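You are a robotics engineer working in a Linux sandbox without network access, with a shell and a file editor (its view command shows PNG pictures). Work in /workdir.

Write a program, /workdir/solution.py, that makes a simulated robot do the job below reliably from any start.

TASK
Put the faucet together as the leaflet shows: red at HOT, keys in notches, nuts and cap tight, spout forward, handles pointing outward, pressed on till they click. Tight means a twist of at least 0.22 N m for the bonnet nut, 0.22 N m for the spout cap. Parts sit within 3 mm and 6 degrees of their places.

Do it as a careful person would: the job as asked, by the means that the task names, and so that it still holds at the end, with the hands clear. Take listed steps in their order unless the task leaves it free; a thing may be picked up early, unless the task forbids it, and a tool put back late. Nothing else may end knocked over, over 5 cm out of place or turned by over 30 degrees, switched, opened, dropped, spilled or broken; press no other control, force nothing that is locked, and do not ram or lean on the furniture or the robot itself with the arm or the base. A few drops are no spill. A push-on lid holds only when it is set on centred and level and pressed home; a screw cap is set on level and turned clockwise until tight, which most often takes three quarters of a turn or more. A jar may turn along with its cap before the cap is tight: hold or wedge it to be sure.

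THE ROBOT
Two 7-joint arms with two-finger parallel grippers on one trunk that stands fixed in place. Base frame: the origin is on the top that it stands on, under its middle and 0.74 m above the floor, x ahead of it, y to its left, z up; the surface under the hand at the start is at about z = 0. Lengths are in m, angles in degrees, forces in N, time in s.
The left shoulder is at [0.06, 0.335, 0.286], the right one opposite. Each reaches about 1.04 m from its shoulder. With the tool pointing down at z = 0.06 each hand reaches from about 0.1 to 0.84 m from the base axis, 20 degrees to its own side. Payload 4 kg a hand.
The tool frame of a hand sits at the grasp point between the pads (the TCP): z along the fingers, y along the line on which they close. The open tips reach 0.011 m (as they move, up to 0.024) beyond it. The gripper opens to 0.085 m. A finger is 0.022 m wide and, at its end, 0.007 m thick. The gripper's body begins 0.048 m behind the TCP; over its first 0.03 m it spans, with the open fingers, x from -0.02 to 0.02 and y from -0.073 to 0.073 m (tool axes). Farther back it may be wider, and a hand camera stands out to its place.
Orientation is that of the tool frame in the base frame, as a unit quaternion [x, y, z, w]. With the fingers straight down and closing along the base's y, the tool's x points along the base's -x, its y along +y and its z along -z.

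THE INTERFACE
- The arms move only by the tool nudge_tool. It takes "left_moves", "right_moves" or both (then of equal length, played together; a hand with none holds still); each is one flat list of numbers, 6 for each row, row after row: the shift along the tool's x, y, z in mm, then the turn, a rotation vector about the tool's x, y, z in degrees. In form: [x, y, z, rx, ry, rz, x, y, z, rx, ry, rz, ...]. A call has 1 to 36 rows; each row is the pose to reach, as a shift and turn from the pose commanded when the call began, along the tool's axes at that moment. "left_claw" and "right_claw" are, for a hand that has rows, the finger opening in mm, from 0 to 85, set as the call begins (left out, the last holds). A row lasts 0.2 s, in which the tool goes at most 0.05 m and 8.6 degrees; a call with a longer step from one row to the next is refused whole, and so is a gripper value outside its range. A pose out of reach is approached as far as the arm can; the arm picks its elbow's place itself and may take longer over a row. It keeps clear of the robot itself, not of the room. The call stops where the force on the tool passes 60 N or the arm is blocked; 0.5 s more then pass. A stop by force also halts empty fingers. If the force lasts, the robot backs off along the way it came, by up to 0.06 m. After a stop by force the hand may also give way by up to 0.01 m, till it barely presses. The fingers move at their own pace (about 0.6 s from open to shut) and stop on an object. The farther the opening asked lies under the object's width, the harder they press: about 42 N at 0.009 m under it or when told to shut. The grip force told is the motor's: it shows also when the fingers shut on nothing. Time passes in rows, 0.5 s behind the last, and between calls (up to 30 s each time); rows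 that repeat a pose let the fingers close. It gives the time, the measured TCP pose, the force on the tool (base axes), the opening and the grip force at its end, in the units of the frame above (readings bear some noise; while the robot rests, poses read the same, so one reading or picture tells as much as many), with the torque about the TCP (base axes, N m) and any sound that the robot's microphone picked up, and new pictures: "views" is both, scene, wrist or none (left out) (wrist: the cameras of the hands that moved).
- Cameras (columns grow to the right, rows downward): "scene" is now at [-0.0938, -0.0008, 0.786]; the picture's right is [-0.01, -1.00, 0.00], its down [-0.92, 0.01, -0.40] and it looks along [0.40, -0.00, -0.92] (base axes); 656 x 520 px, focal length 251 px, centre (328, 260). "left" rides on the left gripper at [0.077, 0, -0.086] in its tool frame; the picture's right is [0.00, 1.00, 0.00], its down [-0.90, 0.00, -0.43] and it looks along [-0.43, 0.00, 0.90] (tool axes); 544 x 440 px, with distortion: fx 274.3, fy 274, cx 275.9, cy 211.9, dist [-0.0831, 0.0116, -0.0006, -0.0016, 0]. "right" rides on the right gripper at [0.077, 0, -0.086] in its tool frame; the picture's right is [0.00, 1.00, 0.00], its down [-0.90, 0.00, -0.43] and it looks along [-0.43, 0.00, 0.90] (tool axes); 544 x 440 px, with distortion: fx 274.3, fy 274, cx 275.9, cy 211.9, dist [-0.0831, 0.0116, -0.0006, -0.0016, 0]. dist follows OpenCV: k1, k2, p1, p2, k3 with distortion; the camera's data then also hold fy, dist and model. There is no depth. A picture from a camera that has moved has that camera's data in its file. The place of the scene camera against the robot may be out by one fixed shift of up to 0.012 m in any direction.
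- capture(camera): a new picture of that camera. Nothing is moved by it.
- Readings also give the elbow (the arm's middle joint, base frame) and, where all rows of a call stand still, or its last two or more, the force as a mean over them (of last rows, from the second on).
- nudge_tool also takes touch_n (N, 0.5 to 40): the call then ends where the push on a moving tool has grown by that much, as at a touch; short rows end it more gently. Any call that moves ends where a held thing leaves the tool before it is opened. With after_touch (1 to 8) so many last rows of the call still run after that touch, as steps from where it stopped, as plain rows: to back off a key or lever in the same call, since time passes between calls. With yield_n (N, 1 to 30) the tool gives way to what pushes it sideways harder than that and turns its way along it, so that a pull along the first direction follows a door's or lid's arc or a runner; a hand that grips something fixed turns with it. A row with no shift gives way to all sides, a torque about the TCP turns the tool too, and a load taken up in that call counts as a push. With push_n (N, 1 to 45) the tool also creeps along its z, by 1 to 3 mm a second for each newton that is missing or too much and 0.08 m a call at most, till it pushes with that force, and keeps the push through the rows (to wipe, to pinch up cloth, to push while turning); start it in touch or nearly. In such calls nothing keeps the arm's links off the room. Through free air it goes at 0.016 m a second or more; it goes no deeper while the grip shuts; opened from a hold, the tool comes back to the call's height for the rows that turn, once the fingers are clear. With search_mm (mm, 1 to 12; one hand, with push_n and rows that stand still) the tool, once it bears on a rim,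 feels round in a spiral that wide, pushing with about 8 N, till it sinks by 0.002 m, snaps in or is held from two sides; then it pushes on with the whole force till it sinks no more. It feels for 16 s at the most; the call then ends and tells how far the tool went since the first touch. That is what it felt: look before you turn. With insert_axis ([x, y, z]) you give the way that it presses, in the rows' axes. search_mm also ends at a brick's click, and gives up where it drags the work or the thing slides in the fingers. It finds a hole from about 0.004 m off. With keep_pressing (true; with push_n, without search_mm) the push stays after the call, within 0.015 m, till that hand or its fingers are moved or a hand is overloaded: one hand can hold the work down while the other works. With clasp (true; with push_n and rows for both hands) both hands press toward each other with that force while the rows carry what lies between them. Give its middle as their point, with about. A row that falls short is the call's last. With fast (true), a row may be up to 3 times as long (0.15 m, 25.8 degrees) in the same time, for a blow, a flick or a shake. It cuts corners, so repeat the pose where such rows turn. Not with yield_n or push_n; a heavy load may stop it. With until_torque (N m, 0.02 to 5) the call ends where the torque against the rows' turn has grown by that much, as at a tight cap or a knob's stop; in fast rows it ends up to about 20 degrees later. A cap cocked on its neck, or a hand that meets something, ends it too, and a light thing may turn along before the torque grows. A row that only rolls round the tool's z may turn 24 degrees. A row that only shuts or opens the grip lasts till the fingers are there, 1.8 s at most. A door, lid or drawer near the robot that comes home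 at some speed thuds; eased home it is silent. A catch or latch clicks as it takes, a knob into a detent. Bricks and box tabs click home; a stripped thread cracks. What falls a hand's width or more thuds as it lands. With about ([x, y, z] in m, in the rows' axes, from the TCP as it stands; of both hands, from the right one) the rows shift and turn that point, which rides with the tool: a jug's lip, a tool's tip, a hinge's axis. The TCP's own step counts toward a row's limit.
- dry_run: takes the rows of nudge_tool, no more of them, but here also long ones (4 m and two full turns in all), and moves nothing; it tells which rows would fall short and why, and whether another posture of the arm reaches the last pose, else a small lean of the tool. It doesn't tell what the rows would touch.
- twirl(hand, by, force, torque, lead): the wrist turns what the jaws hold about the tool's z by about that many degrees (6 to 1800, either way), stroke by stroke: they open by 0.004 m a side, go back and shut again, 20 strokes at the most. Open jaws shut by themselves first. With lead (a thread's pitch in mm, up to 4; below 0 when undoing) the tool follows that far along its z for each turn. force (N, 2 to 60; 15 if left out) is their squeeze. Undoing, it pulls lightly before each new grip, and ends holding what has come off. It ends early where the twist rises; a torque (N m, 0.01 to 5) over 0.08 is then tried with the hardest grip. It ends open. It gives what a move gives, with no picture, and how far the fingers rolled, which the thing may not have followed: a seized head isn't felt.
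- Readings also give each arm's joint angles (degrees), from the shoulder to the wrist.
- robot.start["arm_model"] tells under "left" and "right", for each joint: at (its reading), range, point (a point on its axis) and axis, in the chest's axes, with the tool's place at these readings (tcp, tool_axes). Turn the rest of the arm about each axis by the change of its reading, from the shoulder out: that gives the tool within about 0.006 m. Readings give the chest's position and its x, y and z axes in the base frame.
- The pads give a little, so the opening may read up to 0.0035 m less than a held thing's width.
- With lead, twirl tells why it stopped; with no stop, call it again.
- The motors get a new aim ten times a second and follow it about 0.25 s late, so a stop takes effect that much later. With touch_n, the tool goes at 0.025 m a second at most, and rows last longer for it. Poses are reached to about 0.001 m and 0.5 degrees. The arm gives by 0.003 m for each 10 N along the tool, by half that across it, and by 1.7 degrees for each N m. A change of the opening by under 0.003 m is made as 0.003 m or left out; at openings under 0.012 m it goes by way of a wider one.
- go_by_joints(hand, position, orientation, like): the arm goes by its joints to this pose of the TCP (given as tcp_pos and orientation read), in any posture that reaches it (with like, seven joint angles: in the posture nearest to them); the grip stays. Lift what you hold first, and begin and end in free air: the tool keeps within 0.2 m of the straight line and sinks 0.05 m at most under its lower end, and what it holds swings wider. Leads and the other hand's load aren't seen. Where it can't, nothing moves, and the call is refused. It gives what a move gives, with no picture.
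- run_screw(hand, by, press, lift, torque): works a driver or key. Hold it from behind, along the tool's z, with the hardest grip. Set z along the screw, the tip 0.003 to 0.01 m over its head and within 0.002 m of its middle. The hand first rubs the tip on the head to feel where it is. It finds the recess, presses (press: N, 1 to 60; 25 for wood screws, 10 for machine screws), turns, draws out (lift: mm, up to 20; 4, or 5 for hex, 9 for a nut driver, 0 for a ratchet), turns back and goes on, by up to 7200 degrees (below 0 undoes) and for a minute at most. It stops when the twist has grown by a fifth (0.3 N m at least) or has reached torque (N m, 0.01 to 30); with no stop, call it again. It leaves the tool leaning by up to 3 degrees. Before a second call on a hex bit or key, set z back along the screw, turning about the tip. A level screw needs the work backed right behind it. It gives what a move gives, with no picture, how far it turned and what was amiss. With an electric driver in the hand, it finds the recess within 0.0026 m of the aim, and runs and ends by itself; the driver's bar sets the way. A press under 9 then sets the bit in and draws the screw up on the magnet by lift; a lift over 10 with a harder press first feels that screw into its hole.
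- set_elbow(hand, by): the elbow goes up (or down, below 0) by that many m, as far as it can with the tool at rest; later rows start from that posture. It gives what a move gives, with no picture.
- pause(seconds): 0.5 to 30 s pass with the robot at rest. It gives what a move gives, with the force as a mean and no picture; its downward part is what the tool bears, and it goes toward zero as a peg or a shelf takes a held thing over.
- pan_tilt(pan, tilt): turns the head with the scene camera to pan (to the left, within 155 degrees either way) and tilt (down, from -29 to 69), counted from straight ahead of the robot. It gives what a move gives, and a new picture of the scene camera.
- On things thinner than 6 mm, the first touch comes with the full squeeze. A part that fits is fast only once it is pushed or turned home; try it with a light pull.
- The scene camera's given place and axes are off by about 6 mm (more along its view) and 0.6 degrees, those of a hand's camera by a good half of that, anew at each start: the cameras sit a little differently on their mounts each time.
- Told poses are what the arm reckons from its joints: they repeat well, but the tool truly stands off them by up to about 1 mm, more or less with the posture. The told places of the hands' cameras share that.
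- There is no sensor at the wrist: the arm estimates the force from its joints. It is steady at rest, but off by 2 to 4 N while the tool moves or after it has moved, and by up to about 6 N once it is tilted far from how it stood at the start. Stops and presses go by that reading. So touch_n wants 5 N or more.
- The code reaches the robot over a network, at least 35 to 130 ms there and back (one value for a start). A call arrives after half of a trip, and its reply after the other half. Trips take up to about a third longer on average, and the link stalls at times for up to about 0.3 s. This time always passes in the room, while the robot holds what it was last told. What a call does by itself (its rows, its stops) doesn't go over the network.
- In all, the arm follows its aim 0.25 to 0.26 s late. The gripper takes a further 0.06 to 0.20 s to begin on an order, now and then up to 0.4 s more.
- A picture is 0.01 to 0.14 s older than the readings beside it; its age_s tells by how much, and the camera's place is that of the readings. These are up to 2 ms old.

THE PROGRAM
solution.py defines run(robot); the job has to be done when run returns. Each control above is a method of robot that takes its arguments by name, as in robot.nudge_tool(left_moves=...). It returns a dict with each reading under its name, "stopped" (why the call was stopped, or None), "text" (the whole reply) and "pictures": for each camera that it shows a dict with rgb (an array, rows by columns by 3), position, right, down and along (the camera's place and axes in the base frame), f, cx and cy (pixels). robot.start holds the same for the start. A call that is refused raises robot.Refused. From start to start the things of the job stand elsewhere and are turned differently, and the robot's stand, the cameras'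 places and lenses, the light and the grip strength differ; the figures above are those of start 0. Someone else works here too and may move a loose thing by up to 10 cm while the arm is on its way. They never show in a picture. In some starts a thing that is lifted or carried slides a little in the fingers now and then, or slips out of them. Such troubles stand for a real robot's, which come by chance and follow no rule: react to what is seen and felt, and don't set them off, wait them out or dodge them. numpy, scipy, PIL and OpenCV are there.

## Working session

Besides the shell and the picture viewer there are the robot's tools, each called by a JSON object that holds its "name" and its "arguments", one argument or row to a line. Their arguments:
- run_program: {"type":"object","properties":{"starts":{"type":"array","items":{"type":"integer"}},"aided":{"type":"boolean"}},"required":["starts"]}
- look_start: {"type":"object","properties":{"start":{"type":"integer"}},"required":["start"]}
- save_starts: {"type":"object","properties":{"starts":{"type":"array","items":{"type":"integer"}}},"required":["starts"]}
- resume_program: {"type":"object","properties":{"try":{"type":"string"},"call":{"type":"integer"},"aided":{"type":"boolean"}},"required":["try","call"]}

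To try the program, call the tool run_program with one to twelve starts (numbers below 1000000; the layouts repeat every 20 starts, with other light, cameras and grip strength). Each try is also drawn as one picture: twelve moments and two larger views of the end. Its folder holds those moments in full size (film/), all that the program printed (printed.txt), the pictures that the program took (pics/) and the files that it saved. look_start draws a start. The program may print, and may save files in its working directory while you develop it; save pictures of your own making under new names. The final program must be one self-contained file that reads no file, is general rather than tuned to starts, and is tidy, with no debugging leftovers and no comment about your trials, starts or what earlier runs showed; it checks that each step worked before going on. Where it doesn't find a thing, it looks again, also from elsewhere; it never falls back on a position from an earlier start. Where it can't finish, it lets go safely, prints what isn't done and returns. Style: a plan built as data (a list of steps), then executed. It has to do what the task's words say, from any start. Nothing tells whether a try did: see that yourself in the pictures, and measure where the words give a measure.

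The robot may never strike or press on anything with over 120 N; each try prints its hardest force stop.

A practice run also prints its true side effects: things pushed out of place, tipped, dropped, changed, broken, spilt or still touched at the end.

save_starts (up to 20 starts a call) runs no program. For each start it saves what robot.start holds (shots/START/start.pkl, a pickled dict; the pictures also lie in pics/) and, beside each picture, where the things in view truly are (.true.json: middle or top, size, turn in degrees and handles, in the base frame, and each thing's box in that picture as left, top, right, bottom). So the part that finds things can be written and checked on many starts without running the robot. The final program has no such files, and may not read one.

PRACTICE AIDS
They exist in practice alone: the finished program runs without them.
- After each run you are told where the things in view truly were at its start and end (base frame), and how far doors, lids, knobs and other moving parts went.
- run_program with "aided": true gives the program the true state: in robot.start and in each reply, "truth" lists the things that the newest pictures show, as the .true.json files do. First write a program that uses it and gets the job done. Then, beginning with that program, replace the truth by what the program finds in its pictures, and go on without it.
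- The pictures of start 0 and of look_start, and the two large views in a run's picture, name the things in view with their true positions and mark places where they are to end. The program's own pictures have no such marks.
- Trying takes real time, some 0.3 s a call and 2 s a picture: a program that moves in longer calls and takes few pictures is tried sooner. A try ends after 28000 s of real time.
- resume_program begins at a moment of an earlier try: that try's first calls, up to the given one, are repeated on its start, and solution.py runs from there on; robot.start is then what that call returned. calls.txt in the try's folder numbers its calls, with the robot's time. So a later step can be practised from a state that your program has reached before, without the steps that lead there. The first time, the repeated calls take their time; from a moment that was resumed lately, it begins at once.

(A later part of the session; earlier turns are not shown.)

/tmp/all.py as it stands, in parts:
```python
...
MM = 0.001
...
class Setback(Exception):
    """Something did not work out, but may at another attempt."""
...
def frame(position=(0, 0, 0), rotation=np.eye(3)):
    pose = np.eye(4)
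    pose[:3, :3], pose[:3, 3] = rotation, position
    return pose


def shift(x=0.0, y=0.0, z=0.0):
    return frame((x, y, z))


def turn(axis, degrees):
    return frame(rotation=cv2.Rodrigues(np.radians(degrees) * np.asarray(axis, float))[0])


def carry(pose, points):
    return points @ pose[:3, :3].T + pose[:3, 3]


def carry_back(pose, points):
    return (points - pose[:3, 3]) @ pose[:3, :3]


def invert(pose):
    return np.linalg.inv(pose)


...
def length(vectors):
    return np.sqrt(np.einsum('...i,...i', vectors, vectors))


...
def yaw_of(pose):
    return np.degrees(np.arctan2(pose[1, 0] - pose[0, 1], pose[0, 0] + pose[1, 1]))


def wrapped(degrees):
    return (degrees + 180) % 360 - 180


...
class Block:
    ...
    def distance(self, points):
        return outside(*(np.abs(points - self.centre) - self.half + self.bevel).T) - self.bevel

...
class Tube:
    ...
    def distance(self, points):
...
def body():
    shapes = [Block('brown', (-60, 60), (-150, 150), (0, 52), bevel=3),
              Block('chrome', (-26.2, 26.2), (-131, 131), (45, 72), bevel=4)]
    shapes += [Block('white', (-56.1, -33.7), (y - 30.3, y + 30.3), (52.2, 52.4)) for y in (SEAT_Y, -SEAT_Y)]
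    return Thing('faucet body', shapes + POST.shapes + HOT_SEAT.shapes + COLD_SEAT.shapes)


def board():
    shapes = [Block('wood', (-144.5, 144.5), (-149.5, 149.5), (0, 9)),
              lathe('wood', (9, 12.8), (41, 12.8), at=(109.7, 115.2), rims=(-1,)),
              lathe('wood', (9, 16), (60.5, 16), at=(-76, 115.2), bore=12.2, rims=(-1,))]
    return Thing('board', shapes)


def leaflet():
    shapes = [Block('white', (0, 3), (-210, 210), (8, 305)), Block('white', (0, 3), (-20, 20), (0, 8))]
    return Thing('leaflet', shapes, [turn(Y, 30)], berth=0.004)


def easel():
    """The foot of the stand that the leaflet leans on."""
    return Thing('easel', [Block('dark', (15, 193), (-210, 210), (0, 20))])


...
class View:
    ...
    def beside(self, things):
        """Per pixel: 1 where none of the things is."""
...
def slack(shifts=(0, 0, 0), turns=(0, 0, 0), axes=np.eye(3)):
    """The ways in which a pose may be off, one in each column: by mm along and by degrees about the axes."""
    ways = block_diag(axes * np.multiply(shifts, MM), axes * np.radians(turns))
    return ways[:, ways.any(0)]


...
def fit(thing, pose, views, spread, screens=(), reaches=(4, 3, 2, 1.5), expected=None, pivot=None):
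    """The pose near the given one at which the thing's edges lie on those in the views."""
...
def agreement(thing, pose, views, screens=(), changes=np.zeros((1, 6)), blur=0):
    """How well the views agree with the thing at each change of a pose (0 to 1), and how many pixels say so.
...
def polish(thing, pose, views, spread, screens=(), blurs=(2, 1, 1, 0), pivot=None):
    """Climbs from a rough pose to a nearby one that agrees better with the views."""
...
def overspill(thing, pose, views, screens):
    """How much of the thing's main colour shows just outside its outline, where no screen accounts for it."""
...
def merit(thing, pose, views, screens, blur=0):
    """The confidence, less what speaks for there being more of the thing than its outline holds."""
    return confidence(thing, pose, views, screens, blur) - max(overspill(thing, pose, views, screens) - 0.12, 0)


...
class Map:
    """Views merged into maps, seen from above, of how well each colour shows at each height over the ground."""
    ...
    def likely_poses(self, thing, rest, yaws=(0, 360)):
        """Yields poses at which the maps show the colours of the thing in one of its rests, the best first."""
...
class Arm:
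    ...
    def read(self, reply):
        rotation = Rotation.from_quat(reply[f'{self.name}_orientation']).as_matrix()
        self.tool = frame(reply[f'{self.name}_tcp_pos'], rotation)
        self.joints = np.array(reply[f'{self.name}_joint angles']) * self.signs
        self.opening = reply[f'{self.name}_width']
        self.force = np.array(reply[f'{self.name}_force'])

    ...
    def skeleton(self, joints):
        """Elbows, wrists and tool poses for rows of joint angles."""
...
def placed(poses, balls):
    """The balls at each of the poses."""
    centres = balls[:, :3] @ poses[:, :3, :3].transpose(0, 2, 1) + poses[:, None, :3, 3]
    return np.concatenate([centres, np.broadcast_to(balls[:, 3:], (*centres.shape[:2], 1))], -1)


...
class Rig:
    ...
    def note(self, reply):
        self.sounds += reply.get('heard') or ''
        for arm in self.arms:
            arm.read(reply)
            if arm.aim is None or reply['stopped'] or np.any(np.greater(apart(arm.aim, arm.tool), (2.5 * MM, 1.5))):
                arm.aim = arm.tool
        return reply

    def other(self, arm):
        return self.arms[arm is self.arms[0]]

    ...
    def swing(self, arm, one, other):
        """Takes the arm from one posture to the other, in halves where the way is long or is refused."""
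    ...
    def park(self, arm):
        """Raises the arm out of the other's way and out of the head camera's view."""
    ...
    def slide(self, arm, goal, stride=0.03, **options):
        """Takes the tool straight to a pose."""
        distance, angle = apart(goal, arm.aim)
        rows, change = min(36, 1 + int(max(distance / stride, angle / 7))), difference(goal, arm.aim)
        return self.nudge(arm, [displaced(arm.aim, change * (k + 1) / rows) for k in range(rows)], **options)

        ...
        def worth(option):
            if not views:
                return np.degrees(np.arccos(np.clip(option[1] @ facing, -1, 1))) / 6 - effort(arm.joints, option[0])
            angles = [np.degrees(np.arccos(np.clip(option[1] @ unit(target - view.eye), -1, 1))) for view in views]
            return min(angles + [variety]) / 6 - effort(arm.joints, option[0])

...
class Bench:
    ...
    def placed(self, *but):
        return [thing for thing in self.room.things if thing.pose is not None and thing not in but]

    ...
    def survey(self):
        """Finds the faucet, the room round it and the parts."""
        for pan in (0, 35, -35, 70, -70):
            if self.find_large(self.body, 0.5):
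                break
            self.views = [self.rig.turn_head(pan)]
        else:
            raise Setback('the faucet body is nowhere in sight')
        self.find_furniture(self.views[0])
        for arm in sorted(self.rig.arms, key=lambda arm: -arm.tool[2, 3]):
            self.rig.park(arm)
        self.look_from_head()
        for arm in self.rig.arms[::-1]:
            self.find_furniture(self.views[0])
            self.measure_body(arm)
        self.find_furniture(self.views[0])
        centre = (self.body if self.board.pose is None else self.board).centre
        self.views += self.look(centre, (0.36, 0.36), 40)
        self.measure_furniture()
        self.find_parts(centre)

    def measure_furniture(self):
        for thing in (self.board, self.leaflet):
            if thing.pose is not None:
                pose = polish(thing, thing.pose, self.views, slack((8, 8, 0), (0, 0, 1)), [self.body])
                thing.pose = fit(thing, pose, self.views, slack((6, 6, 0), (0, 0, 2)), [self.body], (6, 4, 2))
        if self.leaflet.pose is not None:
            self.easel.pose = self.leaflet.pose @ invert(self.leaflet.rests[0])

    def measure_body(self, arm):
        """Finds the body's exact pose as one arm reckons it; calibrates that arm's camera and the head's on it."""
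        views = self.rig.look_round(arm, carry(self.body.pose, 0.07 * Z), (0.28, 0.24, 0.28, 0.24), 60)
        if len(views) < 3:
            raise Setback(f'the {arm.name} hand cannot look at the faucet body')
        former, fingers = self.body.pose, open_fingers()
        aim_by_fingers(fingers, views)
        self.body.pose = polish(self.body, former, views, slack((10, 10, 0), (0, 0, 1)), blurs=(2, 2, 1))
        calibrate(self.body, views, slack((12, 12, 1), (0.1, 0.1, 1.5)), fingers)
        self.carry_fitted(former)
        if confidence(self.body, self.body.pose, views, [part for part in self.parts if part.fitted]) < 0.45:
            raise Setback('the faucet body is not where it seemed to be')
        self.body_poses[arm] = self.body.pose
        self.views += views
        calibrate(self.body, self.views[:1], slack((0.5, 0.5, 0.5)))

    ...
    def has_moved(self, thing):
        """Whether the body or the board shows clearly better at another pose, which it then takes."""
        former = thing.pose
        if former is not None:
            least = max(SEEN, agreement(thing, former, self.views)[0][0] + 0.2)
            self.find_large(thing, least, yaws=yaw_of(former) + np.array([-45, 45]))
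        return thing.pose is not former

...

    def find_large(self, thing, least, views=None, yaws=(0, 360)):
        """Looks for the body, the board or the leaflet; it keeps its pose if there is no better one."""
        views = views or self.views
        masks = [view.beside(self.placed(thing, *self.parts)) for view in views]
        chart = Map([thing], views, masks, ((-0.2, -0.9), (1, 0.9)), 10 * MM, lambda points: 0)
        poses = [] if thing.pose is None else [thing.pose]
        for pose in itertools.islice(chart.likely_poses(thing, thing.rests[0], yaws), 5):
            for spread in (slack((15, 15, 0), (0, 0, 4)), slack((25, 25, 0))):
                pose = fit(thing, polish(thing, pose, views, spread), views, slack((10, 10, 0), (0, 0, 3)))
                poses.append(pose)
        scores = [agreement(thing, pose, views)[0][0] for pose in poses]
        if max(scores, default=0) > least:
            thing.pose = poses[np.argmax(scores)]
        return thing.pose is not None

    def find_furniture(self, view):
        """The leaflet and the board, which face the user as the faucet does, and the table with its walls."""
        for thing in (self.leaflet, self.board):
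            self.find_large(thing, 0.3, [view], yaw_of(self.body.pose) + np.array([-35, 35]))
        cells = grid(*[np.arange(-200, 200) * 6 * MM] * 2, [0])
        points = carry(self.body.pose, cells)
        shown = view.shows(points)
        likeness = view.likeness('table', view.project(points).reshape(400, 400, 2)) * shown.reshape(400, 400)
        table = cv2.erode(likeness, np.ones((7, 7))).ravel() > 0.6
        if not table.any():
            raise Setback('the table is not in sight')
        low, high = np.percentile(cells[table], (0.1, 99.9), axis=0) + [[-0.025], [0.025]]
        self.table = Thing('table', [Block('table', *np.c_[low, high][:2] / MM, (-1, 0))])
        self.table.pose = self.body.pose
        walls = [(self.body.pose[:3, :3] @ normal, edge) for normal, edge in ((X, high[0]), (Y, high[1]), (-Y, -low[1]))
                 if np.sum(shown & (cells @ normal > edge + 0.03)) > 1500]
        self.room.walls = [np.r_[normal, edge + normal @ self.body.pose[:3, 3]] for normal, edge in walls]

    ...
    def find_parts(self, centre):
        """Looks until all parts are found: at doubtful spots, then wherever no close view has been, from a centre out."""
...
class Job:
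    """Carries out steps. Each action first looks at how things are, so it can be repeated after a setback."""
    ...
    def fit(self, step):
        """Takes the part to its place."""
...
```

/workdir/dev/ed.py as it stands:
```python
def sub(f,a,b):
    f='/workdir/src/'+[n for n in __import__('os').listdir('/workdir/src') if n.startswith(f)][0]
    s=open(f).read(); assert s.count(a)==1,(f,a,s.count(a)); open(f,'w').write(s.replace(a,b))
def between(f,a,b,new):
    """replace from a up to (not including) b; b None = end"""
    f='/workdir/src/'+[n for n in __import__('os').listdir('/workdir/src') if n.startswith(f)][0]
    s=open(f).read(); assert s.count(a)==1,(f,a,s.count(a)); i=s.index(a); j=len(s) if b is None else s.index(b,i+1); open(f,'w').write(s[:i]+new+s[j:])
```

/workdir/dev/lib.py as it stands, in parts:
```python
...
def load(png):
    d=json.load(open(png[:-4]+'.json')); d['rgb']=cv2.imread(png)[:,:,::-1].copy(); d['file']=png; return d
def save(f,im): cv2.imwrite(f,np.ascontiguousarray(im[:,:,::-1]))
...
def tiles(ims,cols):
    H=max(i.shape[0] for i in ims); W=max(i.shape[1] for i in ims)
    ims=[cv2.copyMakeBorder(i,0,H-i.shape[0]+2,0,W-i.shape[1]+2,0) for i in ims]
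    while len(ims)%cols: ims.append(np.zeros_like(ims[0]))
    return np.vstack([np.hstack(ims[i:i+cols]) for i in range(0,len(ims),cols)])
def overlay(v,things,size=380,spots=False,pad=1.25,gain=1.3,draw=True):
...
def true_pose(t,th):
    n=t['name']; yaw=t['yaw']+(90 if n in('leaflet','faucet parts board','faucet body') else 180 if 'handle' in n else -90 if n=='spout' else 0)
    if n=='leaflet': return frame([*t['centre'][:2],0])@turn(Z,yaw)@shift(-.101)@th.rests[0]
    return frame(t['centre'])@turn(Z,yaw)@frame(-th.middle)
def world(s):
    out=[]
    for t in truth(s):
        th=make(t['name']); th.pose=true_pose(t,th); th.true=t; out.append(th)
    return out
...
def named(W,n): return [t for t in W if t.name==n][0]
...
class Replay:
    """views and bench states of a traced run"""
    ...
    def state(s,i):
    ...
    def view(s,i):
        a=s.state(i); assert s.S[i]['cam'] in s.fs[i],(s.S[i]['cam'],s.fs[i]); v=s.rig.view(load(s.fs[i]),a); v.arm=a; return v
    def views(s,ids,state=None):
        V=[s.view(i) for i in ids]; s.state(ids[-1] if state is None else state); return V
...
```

```bash
cd /workdir && cat > /tmp/t71.py <<'E'
exec(open('/workdir/dev/lib.py').read())
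import re
for run in sorted(glob.glob('/workdir/runs/017_start*')):
    R=Replay(os.path.basename(run)); b=R.b; sc=[k for k in range(len(R.S)) if R.S[k]['cam']=='scene']
    ends=[int(m[1]) for l in open(run+'/trace.txt') if (m:=re.search(r'found; missing .* v(\d+)',l))]
    E=[]
    for n,(i,e) in enumerate(zip(sc,ends)):
        if e+1>=len(R.S) or not n or n>5: continue
        v=R.view(i); st=min(i+2,e); V=R.views([i+1,st]); R.state(st); b.views=[v]+V
        T=R.S[i+1]['truth']
        old=b.board.pose,b.leaflet.pose; a0=[agreement(t,t.pose,b.views,[b.body])[0][0] for t in (b.board,b.leaflet)]
        b.measure_furniture(); fur=b.board.pose,b.leaflet.pose; a1=[agreement(t,t.pose,b.views,[b.body])[0][0] for t in (b.board,b.leaflet)]
        s=''
        for k,(nm,t) in enumerate((('faucet parts board',b.board),('leaflet',b.leaflet))):
            if nm in T:
                tp=true_pose(T[nm][0],t)
                s+=' %s %.1f(%.2f)>%.1f(%.2f)'%(nm[-5:],1000*length(carry(old[k]-tp,t.middle)[:2]),a0[k],1000*length(carry(fur[k]-tp,t.middle)[:2]),a1[k])
        E.append(s)
    print(run[-7:],*E,sep='\n   ')
E
python3 /tmp/t71.py
```

```text
_start0
    board 1.1(0.72)>1.4(0.72) aflet 2.1(0.61)>1.4(0.63)
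    board 1.1(0.79)>1.2(0.80) aflet 2.1(0.70)>2.6(0.73)
    aflet 2.1(0.63)>0.9(0.64)
    board 1.1(0.84)>1.0(0.83) aflet 2.1(0.64)>1.1(0.65)
    board 1.1(0.82)>1.3(0.82) aflet 2.1(0.66)>1.2(0.68)
_start1
    board 0.9(0.76)>1.1(0.76)
    board 0.9(0.78)>1.2(0.78)
    board 0.9(0.78)>0.9(0.77)
    board 0.9(0.78)>1.1(0.77)
    board 0.9(0.78)>0.7(0.78)
start13
    board 0.8(0.61)>0.4(0.62) aflet 0.5(0.66)>1.0(0.65)
    board 0.8(0.79)>0.9(0.79) aflet 0.5(0.68)>0.1(0.68)
    board 0.8(0.78)>0.7(0.78) aflet 0.5(0.64)>1.1(0.70)
    board 0.8(0.78)>0.8(0.78) aflet 0.5(0.63)>1.2(0.70)
    board 0.8(0.78)>0.8(0.78) aflet 0.5(0.62)>1.3(0.70)
start15
    board 1.4(0.72)>1.1(0.72) aflet 0.4(0.71)>0.8(0.71)
    aflet 0.4(0.68)>2.4(0.72)
    board 1.4(0.75)>1.4(0.76) aflet 1.2(0.64)>1.2(0.64)
    board 1.4(0.57)>1.2(0.63) aflet 1.2(0.61)>1.9(0.62)
    board 1.4(0.54)>0.9(0.59) aflet 1.2(0.65)>1.0(0.65)
start17
    board 51.2(0.31)>32.7(0.44)
    board 51.2(0.37)>38.7(0.42) aflet 1.3(0.72)>0.5(0.76)
    board 51.2(0.25)>47.1(0.35) aflet 1.3(0.74)>1.4(0.74)
    board 51.2(0.38)>39.4(0.46) aflet 1.3(0.72)>0.7(0.73)
   
start19
    board 1.0(0.63)>0.8(0.62) aflet 0.3(0.67)>4.8(0.73)
    board 1.0(0.61)>1.7(0.62) aflet 0.3(0.72)>1.7(0.73)
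    board 1.0(0.71)>1.4(0.71) aflet 0.3(0.70)>0.7(0.72)
    aflet 0.3(0.68)>1.2(0.71)
    board 1.0(0.63)>1.7(0.63) aflet 0.3(0.63)>2.7(0.69)
_start3
    board 6.4(0.54)>1.7(0.67) aflet 0.7(0.64)>0.8(0.64)
    board 12.2(0.33)>1.0(0.67) aflet 0.7(0.63)>8.6(0.65)
   
    board 12.2(0.47)>0.8(0.62) aflet 0.7(0.64)>7.7(0.65)
   
_start7
    board 0.7(0.68)>0.7(0.72) aflet 0.8(0.57)>6.3(0.67)
   
    board 0.7(0.71)>1.6(0.74) aflet 1.7(0.65)>1.3(0.67)
    board 0.7(0.72)>1.3(0.74) aflet 1.7(0.59)>1.3(0.64)
   
_start8
    board 0.9(0.64)>1.1(0.64) aflet 1.1(0.62)>0.9(0.62)
   
    aflet 1.1(0.75)>2.3(0.73)
    board 0.9(0.61)>1.8(0.60) aflet 1.1(0.64)>6.3(0.60)
    board 0.9(0.57)>0.8(0.58) aflet 1.1(0.64)>0.8(0.67)
```

```bash
cd /workdir && head -30 runs/017_start17/trace.txt; cat > /tmp/t72.py <<'E'
exec(open('/workdir/dev/lib.py').read())
R=Replay('017_start17'); b=R.b
T=R.S[0]['truth']; tp=true_pose(T['faucet parts board'][0],b.board)
for i in range(14):
    R.state(i); print(i,R.S[i]['cam'],None if b.board.pose is None else ((b.board.pose-tp)[:3,3]*1000,yaw_of(b.board.pose)-yaw_of(tp)))
v=R.view(0); R.state(11); ims=[overlay(v,[b.board,b.body],600,pad=1.8,gain=1)]
print(agreement(b.board,b.board.pose,[v])[0],agreement(b.board,tp,[v])[0])
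b.board.pose=tp; ims.append(overlay(v,[b.board,b.body],600,pad=1.8,gain=1))
save('/tmp/a.png',tiles(ims,2))
E
python3 /tmp/t72.py
```

```text
   0.0 #0 FIND THE FAUCET AND ITS PARTS [wall 1 cpu 1 rss 111]
  70.0 #27     rummage diverter v9 v10 v5 [194. -12.  24.] 0.39 err[ 0.1 -0.2  0.2] tilt 0/0
  70.0 #27     rummage diverter v10 v9 [264.  215.5  15. ] 0.23 err[ 53.4 227.1  -9. ] tilt 0/0
  70.0 #27     rummage diverter v6 v4 v8 [341. -54.  24.] 0.27 err[151.2 -55.7  -7.9] tilt 64/0
 103.5 #29     rummage diverter v11 v9 v10 [194. -12.  24.] 0.51 err[-0.1 -0.4  0.2] tilt 177/0
 103.5 #29     rummage diverter v11 v6 v4 [341.  -57.5  24. ] 0.25 err[170.1 -66.5  -6.9] tilt 15/0
 103.5 #29     rummage diverter v3 v6 v11 [ 340.4 -110.7   59.9] 0.30 err[ 162.1 -130.3   32.6] tilt 140/0
 135.8 #31     rummage diverter v12 v10 v9 [264.  215.5  15. ] 0.29 err[ 58.2 222.2  13.3] tilt 3/0
 135.8 #31     rummage diverter v6 v2 v4 [ 400.4 -110.8   59.8] 0.40 err[ 186.1 -141.8   40.8] tilt 141/0
 135.8 #31     rummage diverter v4 v7 v2 [ 460.4 -110.8   59.7] 0.33 err[ 228.7 -130.9   35.5] tilt 35/0
 176.6 #35     rummage diverter v2 v7 v6 [ 340.4 -170.7   60. ] 0.41 err[ 156.6 -156.6   21.9] tilt 99/0
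 176.6 #35     rummage diverter v6 v2 v7 [ 400.4 -170.8   59.9] 0.35 err[ 185.9 -158.1   42.8] tilt 144/0
 176.6 #35     rummage diverter v6 v4 v8 [ 460.4 -170.8   59.8] 0.34 err[ 225.1 -134.7   45.8] tilt 131/0
 209.2 #37     rummage diverter v14 v3 v6 [ 340.4 -110.7   59.9] 0.43 err[ 154.9 -120.7   16.2] tilt 88/0
 209.2 #37     rummage diverter v12 v10 v13 [411.  215.5  15. ] 0.20 err[213.6 226.3  12. ] tilt 49/0
 209.2 #37     rummage diverter v2 v6 v8 [ 340.4 -230.7   60.1] 0.31 err[ 183.6 -240.5   49. ] tilt 24/0
 241.3 #39     rummage diverter v6 v2 v8 [ 400.4 -230.8   60. ] 0.34 err[ 188.  -227.7   43.4] tilt 94/0
 241.3 #39     rummage diverter v6 v4 v8 [ 460.4 -230.8   59.9] 0.46 err[ 216.3 -255.6   43.6] tilt 48/0
 241.3 #39     rummage diverter v2 v8 v6 [ 340.3 -290.7   60.1] 0.39 err[ 184.7 -255.5   47.7] tilt 17/0
 272.9 #41     rummage diverter v8 v6 v4 [ 400.3 -290.8   60.1] 0.44 err[ 216.1 -254.6   42.9] tilt 45/0
 272.9 #41     rummage diverter v6 v4 v8 [ 467.  -211.5   15. ] 0.23 err[ 221.4 -245.7   40.2] tilt 97/0
 272.9 #41     rummage diverter v4 v8 v6 [ 460.3 -290.8   60. ] 0.47 err[ 215.1 -256.1   51.7] tilt 40/0
 326.5 #46     rummage diverter v6 v4 v8 [ 467. -257.   15.] 0.38 
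 326.5 #46     rummage diverter v2 v8 v5 [ 340.3 -350.7   60.2] 0.41 
 326.5 #46     rummage diverter v8 v4 v6 [ 400.3 -350.8   60.2] 0.37 
 358.3 #48     rummage diverter v8 v4 v6 [ 460.3 -350.8   60.1] 0.37 
 358.3 #48     rummage diverter v8 v2 v5 [ 340.2 -410.7   60.3] 0.51 
 358.3 #48     rummage diverter v8 v4 v1 [ 400.2 -410.8   60.3] 0.39 
 389.7 #50     rummage diverter v8 v4 v6 [ 460.2 -410.8   60.2] 0.37 
 481.4 #65   found; missing ['diverter'] v24 cpu 394Traceback (most recent call last):
  File "/tmp/t72.py", line 3, in <module>
    T=R.S[0]['truth']; tp=true_pose(T['faucet parts board'][0],b.board)
                                    ~^^^^^^^^^^^^^^^^^^^^^^
KeyError: 'faucet parts board'
```

```bash
cd /workdir && cat > /tmp/t72.py <<'E'
exec(open('/workdir/dev/lib.py').read())
R=Replay('017_start17'); b=R.b
tp=named(world(17),'board').pose
for i in range(14):
    R.state(i); print(i,R.S[i]['cam'],None if b.board.pose is None else ((b.board.pose-tp)[:3,3]*1000,yaw_of(b.board.pose)-yaw_of(tp)))
v=R.view(0); R.state(11); ims=[overlay(v,[b.board,b.body],600,pad=1.8,gain=1)]
print(agreement(b.board,b.board.pose,[v])[0],agreement(b.board,tp,[v])[0])
b.board.pose=tp; ims.append(overlay(v,[b.board,b.body],600,pad=1.8,gain=1))
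save('/tmp/a.png',tiles(ims,2))
E
python3 /tmp/t72.py
```

```text
0 scene (array([  4.78, -35.75,  -0.75]), np.float64(-0.07857178724596038))
1 right (array([  4.78, -35.75,  -0.75]), np.float64(-0.07857178724596038))
2 right (array([  4.78, -35.75,  -0.75]), np.float64(-0.07857178724596038))
3 right (array([  4.78, -35.75,  -0.75]), np.float64(-0.07857178724596038))
4 right (array([  4.78, -35.75,  -0.75]), np.float64(-0.07857178724596038))
5 left (array([  0.67, -36.29,  -0.75]), np.float64(0.09954948346063536))
6 left (array([  0.67, -36.29,  -0.75]), np.float64(0.09954948346063536))
7 left (array([  0.67, -36.29,  -0.75]), np.float64(0.09954948346063536))
8 left (array([  0.67, -36.29,  -0.75]), np.float64(0.09954948346063536))
9 left (array([  0.92, -36.58,  -0.75]), np.float64(0.06662545158063429))
10 left (array([  0.92, -36.58,  -0.75]), np.float64(0.06662545158063429))
11 left (array([  0.27, -51.22,  -0.75]), np.float64(0.09075082700076295))
12 left (array([  0.27, -51.22,  -0.75]), np.float64(0.09075082700076295))
13 right (array([  0.27, -51.22,  -0.75]), np.float64(0.09075082700076295))
[0.46] [0.56]
```

View /tmp/a.png

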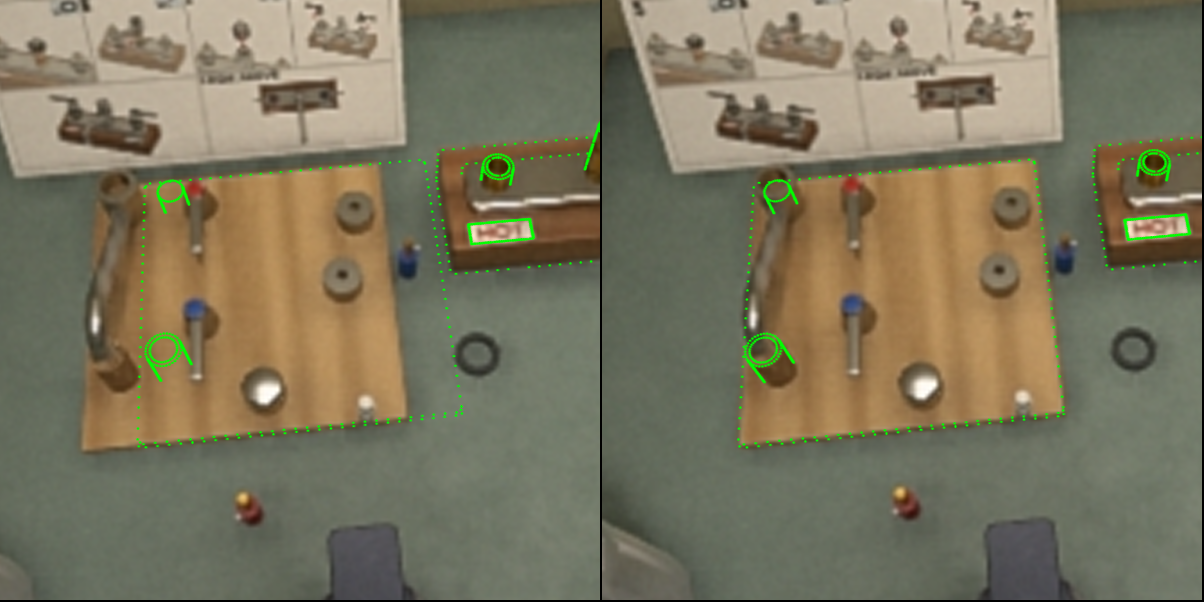

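```bash
cd /workdir && cat > /tmp/t72.py <<'E'
exec(open('/workdir/dev/lib.py').read())
R=Replay('017_start17'); b=R.b
tp=named(world(17),'board').pose
v=R.view(0); R.state(9); t=b.board
for d in range(-60,30,6):
    p=tp@shift(0,d*MM); print(d,[round(float(agreement(t,p,[v],blur=k)[0][0]),2) for k in (0,1,2)],round(overspill(t,p,[v],[]),2), round(merit(t,p,[v],[]),2))
masks = [v.beside(b.placed(t, *b.parts))]
chart = Map([t], [v], masks, ((-0.2, -0.9), (1, 0.9)), 10 * MM, lambda points: 0)
for p in itertools.islice(chart.likely_poses(t, t.rests[0], yaw_of(b.body.pose)+np.array([-35,35])), 5): print((invert(tp)@p)[:3,3]*1000,yaw_of(invert(tp)@p))
E
python3 /tmp/t72.py
```

```text
-60 [0.4, 0.45, 0.42] 0.23 0.1
-54 [0.44, 0.49, 0.46] 0.23 0.12
-48 [0.5, 0.53, 0.47] 0.2 0.18
-42 [0.61, 0.57, 0.48] 0.19 0.23
-36 [0.62, 0.58, 0.48] 0.19 0.25
-30 [0.49, 0.52, 0.47] 0.16 0.21
-24 [0.26, 0.45, 0.46] 0.14 0.11
-18 [0.25, 0.43, 0.45] 0.14 0.11
-12 [0.42, 0.47, 0.44] 0.11 0.22
-6 [0.53, 0.53, 0.46] 0.07 0.27
0 [0.56, 0.55, 0.45] 0.04 0.29
6 [0.57, 0.52, 0.43] 0.05 0.29
12 [0.41, 0.46, 0.42] 0.21 0.14
18 [0.26, 0.38, 0.38] 0.24 0.02
24 [0.24, 0.34, 0.34] 0.23 0.02
[-15.   -20.    -0.75] -7.227786124603327
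[-5.   20.   -0.75] 6.680144736943739
[-75.   -10.    -0.75] -7.227786124603327
[-5.   70.   -0.75] 34.496006460037876
[ 25.   -30.    -0.75] -28.08968241692392
```

```bash
cd /workdir && ls runs | tr '\n' ' '; ls shots | tr '\n' ' '; nproc; free -g | head -2; python3 - <<'E'
exec(open('/workdir/dev/ed.py').read())
between('h','''        self.measure_furniture()
        self.find_parts(centre)''','''    def measure_body''','''        self.measure_furniture(self.board)
        self.measure_furniture(self.leaflet)
        self.find_parts(centre)

    def measure_furniture(self, thing):
        """Finds the exact pose of the board or the leaflet, in all views."""
        if self.find_large(thing, 0.3, yaws=yaw_of(self.body.pose) + np.array([-35, 35])):
            thing.pose = fit(thing, thing.pose, self.views, slack((6, 6, 0), (0, 0, 2)), [self.body], (6, 4, 2))
        if self.leaflet.pose is not None:
            self.easel.pose = self.leaflet.pose @ invert(self.leaflet.rests[0])

''')
sub('h','''        self.measure_furniture()
        for part in self.parts:''','''        self.measure_furniture(self.board)
        for part in self.parts:''')
sub('h','''        scores = [agreement(thing, pose, views)[0][0] for pose in poses]
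        if max(scores, default=0) > least:
            thing.pose = poses[np.argmax(scores)]
''','''        scores = {index: score - overspill(thing, pose, views, self.placed(thing)) for index, pose in enumerate(poses)
                  if (score := agreement(thing, pose, views)[0][0]) > least}
        if scores:
            thing.pose = poses[max(scores, key=scores.get)]
''')
E
cat > /tmp/t73.py <<'E'
exec(open('/workdir/dev/lib.py').read())
import re
for run in sys.argv[1:]:
    R=Replay(os.path.basename(run)); b=R.b; W=world(int(run.split('start')[1])%20)
    e=lambda t:'%.1f'%(1000*length(carry(t.pose-named(W,t.name).pose,t.middle)[:2])) if t.pose is not None else 'None'
    V=R.views(list(range(11)),10); b.views=V; o=[run[5:],e(b.board),e(b.leaflet),'|']
    b.board.pose=b.leaflet.pose=None; t0=time.time(); b.find_furniture(V[0]); o+=[e(b.board),e(b.leaflet),'%.0fs'%(time.time()-t0),'|']
    t0=time.time(); b.measure_furniture(b.board); b.measure_furniture(b.leaflet); o+=[e(b.board),e(b.leaflet),'%.0fs'%(time.time()-t0)]
    print(*o,flush=True)
E
ls -d runs/01[67]_start* | xargs -P 4 -n 4 python3 /tmp/t73.py
```

```text
002_start5 003_start5 004_start5 005_start5 006_start5 007_start5 008_start5 009_start5 010_start5 011_start0 011_start13 012_start21 012_start23 012_start24 012_start26 012_start27 012_start28 012_start29 012_start30 012_start32 012_start34 012_start36 012_start38 013_start2 013_start5 014_start10 014_start11 014_start12 014_start6 014_start7 014_start8 015_start0 015_start1 016_start0 016_start12 016_start14 016_start16 016_start3 016_start4 016_start6 016_start9 017_start0 017_start1 017_start13 017_start15 017_start17 017_start19 017_start3 017_start7 017_start8 0 1 10 11 12 13 14 15 16 17 18 19 2 3 4 5 6 7 8 9 2
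               total        used        free      shared  buff/cache   available
Mem:               3           0           3           0           0           3
016_start3 7.5 8.5 | 6.6 9.1 6s | 1.3 0.5 110s
017_start17 36.6 2.6 | 36.6 2.6 5s | 0.9 1.3 113s
017_start0 2.7 2.4 | 2.7 2.0 6s | 1.1 2.1 123s
016_start0 3.5 3.0 | 3.5 3.1 5s | 1.4 2.0 127s
017_start1 2.2 6.2 | 2.2 1.8 5s | 0.9 0.5 90s
016_start12 2.1 2.0 | 1.7 2.0 5s | 0.7 1.4 90s
016_start4 4.4 0.9 | 0.9 0.9 6s | 1.0 1.0 110s
017_start19 2.0 2.3 | 2.0 2.3 5s | 1.0 0.2 116s
016_start6 2.7 5.0 | 3.2 5.0 3s | 0.8 1.1 90s
017_start13 1.9 5.8 | 1.3 5.8 5s | 0.8 0.6 97s
017_start3 7.0 9.2 | 6.6 9.9 4s | 1.5 0.7 87s
016_start14 1.3 6.6 | 1.3 6.6 4s | 0.3 0.3 115s
017_start15 36.1 2.1 | 35.8 2.8 5s | 1.0 0.4 96s
017_start7 3.5 7.6 | 3.0 7.6 5s | 0.7 0.8 104s
016_start9 3.4 3.1 | 3.4 3.1 5s | 0.3 4.3 122s
016_start16 2.0 2.6 | 2.6 2.6 6s | 1.0 0.6 102s
017_start8 2.2 2.9 | 2.2 3.8 5s | 0.9 1.1 45s
```

```bash
cd /workdir && python3 - <<'E'
exec(open('/workdir/dev/ed.py').read())
between('h','''        self.measure_furniture(self.board)
        self.measure_furniture(self.leaflet)''','''    def measure_body''','''        self.find_large(self.board, 0.3, self.views[:1] + self.views[-2:], yaw_of(self.body.pose))
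        self.measure_furniture(self.board)
        self.measure_furniture(self.leaflet)
        self.find_parts(centre)

    def measure_furniture(self, thing):
        """Finds the exact pose of the board or the leaflet, in all views."""
        if thing.pose is not None:
            pose = polish(thing, thing.pose, self.views, slack((8, 8, 0), (0, 0, 1)), [self.body])
            thing.pose = fit(thing, pose, self.views, slack((6, 6, 0), (0, 0, 2)), [self.body], (6, 4, 2))
        if self.leaflet.pose is not None:
            self.easel.pose = self.leaflet.pose @ invert(self.leaflet.rests[0])

''')
sub('h','''self.find_large(thing, least, yaws=yaw_of(former) + np.array([-45, 45]))''','''self.find_large(thing, least, self.views, yaw_of(former))''')
sub('h','''self.find_large(thing, 0.3, [view], yaw_of(self.body.pose) + np.array([-35, 35]))''','''self.find_large(thing, 0.3, [view], yaw_of(self.body.pose))''')
sub('h','''if self.find_large(self.body, 0.5):''','''if self.find_large(self.body, 0.5, self.views):''')
between('h','''    def find_large(self''','''        masks = [view.beside(self.placed(thing, *self.parts))''','''    def find_large(self, thing, least, views, yaw=None):
        """Looks for the body, the board or the leaflet, turned roughly by yaw; it keeps its pose if none is better."""
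        yaws = (0, 360) if yaw is None else (yaw - 35, yaw + 35)
''')
E
cat > /tmp/t73.py <<'E'
exec(open('/workdir/dev/lib.py').read())
import re
for run in sys.argv[1:]:
    R=Replay(os.path.basename(run)); b=R.b; W=world(int(run.split('start')[1])%20)
    e=lambda t:'%.1f'%(1000*length(carry(t.pose-named(W,t.name).pose,t.middle)[:2])) if t.pose is not None else 'None'
    V=R.views(list(range(11)),10); b.views=V; o=[run[5:],e(b.board),e(b.leaflet),'|']
    t0=time.time(); b.find_large(b.board,0.3,V[:1]+V[-2:],yaw_of(b.body.pose)); o+=[e(b.board),'%.0fs'%(time.time()-t0),'|']
    t0=time.time(); b.measure_furniture(b.board); b.measure_furniture(b.leaflet); o+=[e(b.board),e(b.leaflet),'%.0fs'%(time.time()-t0),'%.2f'%agreement(b.board,b.board.pose,V[-2:])[0][0]]
    print(*o,flush=True)
E
ls -d runs/01[67]_start* | xargs -P 2 -n 9 python3 /tmp/t73.py
```

```text
017_start1 2.2 6.2 | 0.9 4s | 0.9 0.5 4s 0.80
016_start0 3.5 3.0 | 1.5 4s | 1.4 2.0 5s 0.81
017_start13 1.9 5.8 | 0.5 4s | 0.8 0.6 5s 0.62
016_start12 2.1 2.0 | 0.5 4s | 0.7 1.4 4s 0.63
017_start15 36.1 2.1 | 1.1 4s | 1.0 0.4 4s 0.63
016_start14 1.3 6.6 | 0.8 3s | 0.3 0.3 5s 0.60
017_start17 36.6 2.6 | 36.6 4s | 37.4 1.3 4s 0.21
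016_start16 2.0 2.6 | 2.0 3s | 1.0 0.5 5s 0.59
017_start19 2.0 2.3 | 1.1 3s | 1.0 0.2 5s 0.64
016_start3 7.5 8.5 | 1.2 4s | 1.3 0.5 5s 0.78
017_start3 7.0 9.2 | 1.6 4s | 1.5 0.7 4s 0.80
016_start4 4.4 0.9 | 0.5 3s | 1.0 1.0 4s 0.57
017_start7 3.5 7.6 | 0.5 4s | 0.7 0.8 3s 0.77
016_start6 2.7 5.0 | 2.0 3s | 0.8 1.0 5s 0.56
017_start8 2.2 2.9 | 1.7 3s | 0.9 1.1 5s 0.53
016_start9 3.4 3.1 | 0.8 4s | 0.3 4.4 4s 0.57
017_start0 2.7 2.4 | 1.3 3s | 1.1 2.1 4s 0.81
```

```bash
cd /workdir && python3 - <<'E'
exec(open('/workdir/dev/ed.py').read())
between('h','''        yaws = (0, 360) if yaw is None''','''    def find_furniture''','''        def worth(pose):
            return agreement(thing, pose, views)[0][0] - overspill(thing, pose, views, self.placed(thing))

        yaws = (0, 360) if yaw is None else (yaw - 35, yaw + 35)
        masks = [view.beside(self.placed(thing, *self.parts)) for view in views]
        chart = Map([thing], views, masks, ((-0.2, -0.9), (1, 0.9)), 10 * MM, lambda points: 0)
        poses = [] if thing.pose is None else [thing.pose]
        for pose in itertools.islice(chart.likely_poses(thing, thing.rests[0], yaws), 5):
            for spread in (slack((15, 15, 0), (0, 0, 4)), slack((25, 25, 0))):
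                pose = fit(thing, polish(thing, pose, views, spread), views, slack((10, 10, 0), (0, 0, 3)))
                poses.append(pose)
        if poses:
            pose = max(poses, key=worth)
            for side in turn(Z, yaw_of(pose)).T[:2, :3]:
                pose = max((frame(step * MM * side) @ pose for step in range(-60, 61, 6)), key=worth)
            pose = fit(thing, pose, views, slack((10, 10, 0), (0, 0, 3)))
            if agreement(thing, pose, views)[0][0] > least and (thing.pose is None or worth(pose) > worth(thing.pose)):
                thing.pose = pose
        return thing.pose is not None

''')
E
cat > /tmp/t73.py <<'E'
exec(open('/workdir/dev/lib.py').read())
import re
for run in sys.argv[1:]:
    R=Replay(os.path.basename(run)); b=R.b; W=world(int(run.split('start')[1])%20)
    e=lambda t:'%.1f'%(1000*length(carry(t.pose-named(W,t.name).pose,t.middle)[:2])) if t.pose is not None else 'None'
    V=R.views(list(range(11)),10); b.views=V; o=[run[5:],e(b.board),e(b.leaflet),'|']
    b.board.pose=b.leaflet.pose=None; t0=time.time(); b.find_furniture(V[0]); o+=[e(b.board),e(b.leaflet),'%.0fs'%(time.time()-t0),'|']
    t0=time.time(); b.find_large(b.board,0.3,V[:1]+V[-2:],yaw_of(b.body.pose)); o+=[e(b.board),'%.0fs'%(time.time()-t0),'|']
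    t0=time.time(); b.measure_furniture(b.board); b.measure_furniture(b.leaflet); o+=[e(b.board),e(b.leaflet),'%.0fs'%(time.time()-t0),'%.2f'%agreement(b.board,b.board.pose,V[-2:])[0][0]]
    print(*o,flush=True)
E
ls -d runs/01[67]_start* | xargs -P 2 -n 9 python3 /tmp/t73.py
cat > /tmp/t74.py <<'E'
exec(open('/workdir/dev/lib.py').read())
class F:
    def __init__(s,k): s.start=pickle.load(open(f'/workdir/shots/{k}/start.pkl','rb'))
for k in map(int,sys.argv[1:]):
    b=Job(F(k)).bench; W=world(k); t0=time.time()
    e=lambda t:'%.0f/%.0f'%(1000*length(carry(t.pose-named(W,t.name).pose,t.middle)[:2]),wrapped(yaw_of(t.pose)-yaw_of(named(W,t.name).pose))) if t.pose is not None else 'None'
    if b.find_large(b.body,0.5,b.views): b.find_furniture(b.views[0])
    print(k,e(b.body),e(b.board),e(b.leaflet),'%.0fs'%(time.time()-t0),flush=True)
E
seq 0 19 | xargs -P 2 -n 10 python3 /tmp/t74.py
```

```text
016_start0 3.5 3.0 | 3.5 3.0 3s | 1.5 4s | 1.4 2.0 4s 0.81
017_start1 2.2 6.2 | 2.2 7.8 3s | 0.9 5s | 0.9 0.5 4s 0.80
016_start12 2.1 2.0 | 1.8 2.0 2s | 0.5 4s | 0.7 1.4 4s 0.63
017_start13 1.9 5.8 | 1.3 5.8 3s | 0.5 4s | 0.8 0.6 4s 0.62
016_start14 1.3 6.6 | 1.3 6.6 3s | 0.8 4s | 0.3 0.3 4s 0.60
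017_start15 36.1 2.1 | 35.9 2.7 2s | 1.1 4s | 1.0 0.4 4s 0.63
016_start16 2.0 2.6 | 2.6 2.5 4s | 1.4 7s | 1.0 0.5 6s 0.59
017_start17 36.6 2.6 | 36.7 2.6 4s | 1.0 7s | 0.9 1.3 5s 0.58
016_start3 7.5 8.5 | 6.5 9.3 4s | 1.2 7s | 1.3 0.5 5s 0.78
017_start19 2.0 2.3 | 2.0 2.3 4s | 1.1 7s | 1.0 0.2 6s 0.64
016_start4 4.4 0.9 | 0.9 0.9 5s | 0.9 8s | 1.0 1.1 5s 0.57
017_start3 7.0 9.2 | 6.6 9.9 5s | 1.6 7s | 1.5 0.7 5s 0.80
016_start6 2.7 5.0 | 3.3 4.9 4s | 2.0 8s | 0.8 1.0 7s 0.56
017_start7 3.5 7.6 | 2.8 7.6 4s | 0.5 7s | 0.7 0.8 5s 0.77
016_start9 3.4 3.1 | 3.4 3.1 4s | 0.8 7s | 0.3 4.5 7s 0.57
017_start8 2.2 2.9 | 2.2 3.8 5s | 1.7 8s | 0.9 1.0 7s 0.53
017_start0 2.7 2.4 | 2.7 2.0 3s | 1.3 7s | 1.1 2.1 6s 0.81
0 10/-0 14/-0 15/2 7s
10 8/-0 14/1 15/-0 7s
11 9/0 8/0 12/1 7s
1 7/-0 2/0 10/3 8s
12 13/-0 9/0 12/-1 7s
2 5/0 7/1 10/-1 9s
13 12/0 23/0 23/3 7s
3 12/0 9/0 7/4 7s
14 4/0 7/0 5/1 8s
4 6/0 4/0 6/-1 8s
15 10/1 37/1 8/1 8s
5 21/-0 16/0 23/3 7s
6 9/-1 15/-0 21/2 7s
16 2/0 5/0 5/-0 8s
17 5/-0 36/-0 8/1 7s
7 14/-1 28/-1 45/-5 8s
18 13/-0 11/-0 18/-0 7s
8 13/0 13/-0 8/-0 8s
19 10/-0 12/-0 9/0 7s
9 5/1 2/-0 2/0 7s
```

```bash
cd /workdir && grep -h REFUSED runs/01[67]*/trace.txt | cut -c12-260 | sed 's/^[ #0-9]*//' | sort | uniq -c | sort -rn | head; grep -n -B3 -A6 "cannot go there" runs/017_start15/trace.txt | cut -c1-200 | head -50
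```

```text
     27 REFUSED go_by_joints it found no way there; nothing moved
23- 269.7 #80     nudge_tool stopped in row 12 (left hand): touchc   [-2.2, -0.2, 1.3]
24- 270.8 #81   closed 10.0/10.0
25- 272.8 #82 REFUSED go_by_joints it found no way there; nothing moved
26: 272.8 #82 SETBACK the left arm cannot go there: it found no way there; nothing moved
27- 273.8 #83 REFUSED go_by_joints it found no way there; nothing moved
28: 273.8 #83 SETBACK the left arm cannot go there: it found no way there; nothing moved
29- 274.7 #84 REFUSED go_by_joints it found no way there; nothing moved
30: 274.7 #84 SETBACK the left arm cannot go there: it found no way there; nothing moved
31- 275.7 #85 REFUSED go_by_joints it found no way there; nothing moved
32: 275.7 #85 SETBACK the left arm cannot go there: it found no way there; nothing moved
33- 276.6 #86 REFUSED go_by_joints it found no way there; nothing moved
34: 276.6 #86 SETBACK the left arm cannot go there: it found no way there; nothing moved
35- 276.6 #86 FAILED red cartridge into HOT, key in the notch
36- 276.6 #86 HANDS CLEAR [wall 790 cpu 107 rss 355]
37- 277.6 #87 REFUSED go_by_joints it found no way there; nothing moved
38: 277.6 #87 SETBACK the left arm cannot go there: it found no way there; nothing moved
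39- 278.6 #88 REFUSED go_by_joints it found no way there; nothing moved
40: 278.6 #88 SETBACK the left arm cannot go there: it found no way there; nothing moved
41- 279.5 #89 REFUSED go_by_joints it found no way there; nothing moved
42: 279.5 #89 SETBACK the left arm cannot go there: it found no way there; nothing moved
43- 280.5 #90 REFUSED go_by_joints it found no way there; nothing moved
44: 280.5 #90 SETBACK the left arm cannot go there: it found no way there; nothing moved
45- 281.4 #91 REFUSED go_by_joints it found no way there; nothing moved
46: 281.4 #91 SETBACK the left arm cannot go there: it found no way there; nothing moved
47- 282.7 #92 REFUSED go_by_joints it found no way there; nothing moved
48: 282.7 #92 SETBACK the left arm cannot go there: it found no way there; nothing moved
49- 282.7 #92 BLUE CARTRIDGE INTO COLD, KEY IN THE NOTCH [wall 809 cpu 108 rss 355]
50- 288.1 #94     nudge_tool None thud  [-0.9, -0.9, -3.0]
51- 292.2 #97     rummage blue cartridge v26 v25 [242.1  33.4  39.2] 0.66 err[-0.5  3.  -0.6] tilt 0/0 yaw 74.5
52- 292.2 #97   inspect blue cartridge v26 v25 0.66 at [242.5  33.    9.3] tilt 0  err[-0.5  3.  -0.6] tilt 0/0 yaw -1.7
53- 292.2 #97   move right final cost 3.7 lean 0>0 open 34
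54- 315.4 #103   confirm v27 0.76 err[-0.4  2.9 -0.6] tilt 0/0 yaw -1.7
```

```bash
cd /workdir && python3 - <<'E'
exec(open('/workdir/dev/ed.py').read())
between('g','''    def swing(self''','''    def park(self''','''    def swing(self, arm, one, other):
        """Takes the arm from one posture to the other: in halves where the way is long or is refused, and
        straight where even a short one is."""
        spans, tool, reply = np.abs(other - one), arm.skeleton(other[None])[2][0], None
        if spans[:6].max() < 65:
            try:
                reply = self.robot.go_by_joints(
                    hand=arm.name, position=tool[:3, 3].tolist(), like=(other * arm.signs).tolist(),
                    orientation=Rotation.from_matrix(tool[:3, :3]).as_quat().tolist())
                arm.aim = tool
                self.note(reply)
            except self.robot.Refused:
                reply = self.slide(arm, tool, 0.015) if spans.max() < 20 else None
        if reply is None:
            self.swing(arm, one, (one + other) / 2)
            self.swing(arm, (one + other) / 2, other)
        elif reply['stopped']:
            raise Setback(f'the {arm.name} arm was stopped: {reply["stopped"]}')

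''')
E
cat > /tmp/t75.py <<'E'
exec(open('/workdir/dev/lib.py').read())
for run,st,name in (('017_start8',115,'div'),('017_start1',28,'red c')):
    R=Replay(run); R.state(st); p=R.part(name); b=R.b
    print(run,(p.centre*1000).round(),p.pose[:3,2].round(2))
    for t in b.placed(p):
        d=t.distance(carry_back(t.pose,carry(p.pose,p.skin[::5,:3]))).min()
        if d<.06: print('   ',t.name,round(d*1000),(t.centre*1000).round(),round(yaw_of(t.pose)))
    ids=[i for i in range(st-3,st+1) if R.S[i]['cam']!='scene'][-2:]
    V=R.views(ids,st); save(f'/tmp/{name[:3]}.png',tiles([overlay(v,[p],400,pad=5,gain=1.2) for v in V],2))
a=np.vstack([cv2.imread('/tmp/div.png'),cv2.imread('/tmp/red.png')]); cv2.imwrite('/tmp/a.png',a)
E
python3 /tmp/t75.py
```

```text
017_start8 [481.  92.   7.] [0.53 0.85 0.  ]
    faucet body 36 [ 399. -109.   70.] 0
    board 2 [335. 251.  30.] 0
    leaflet 5 [574. 209. 133.] 0
    easel 16 [601. 209.  10.] 0
017_start1 [68. 26.  9.] [-0.26 -0.97  0.  ]
    robot 7 [-48.   0. 440.] 0
```

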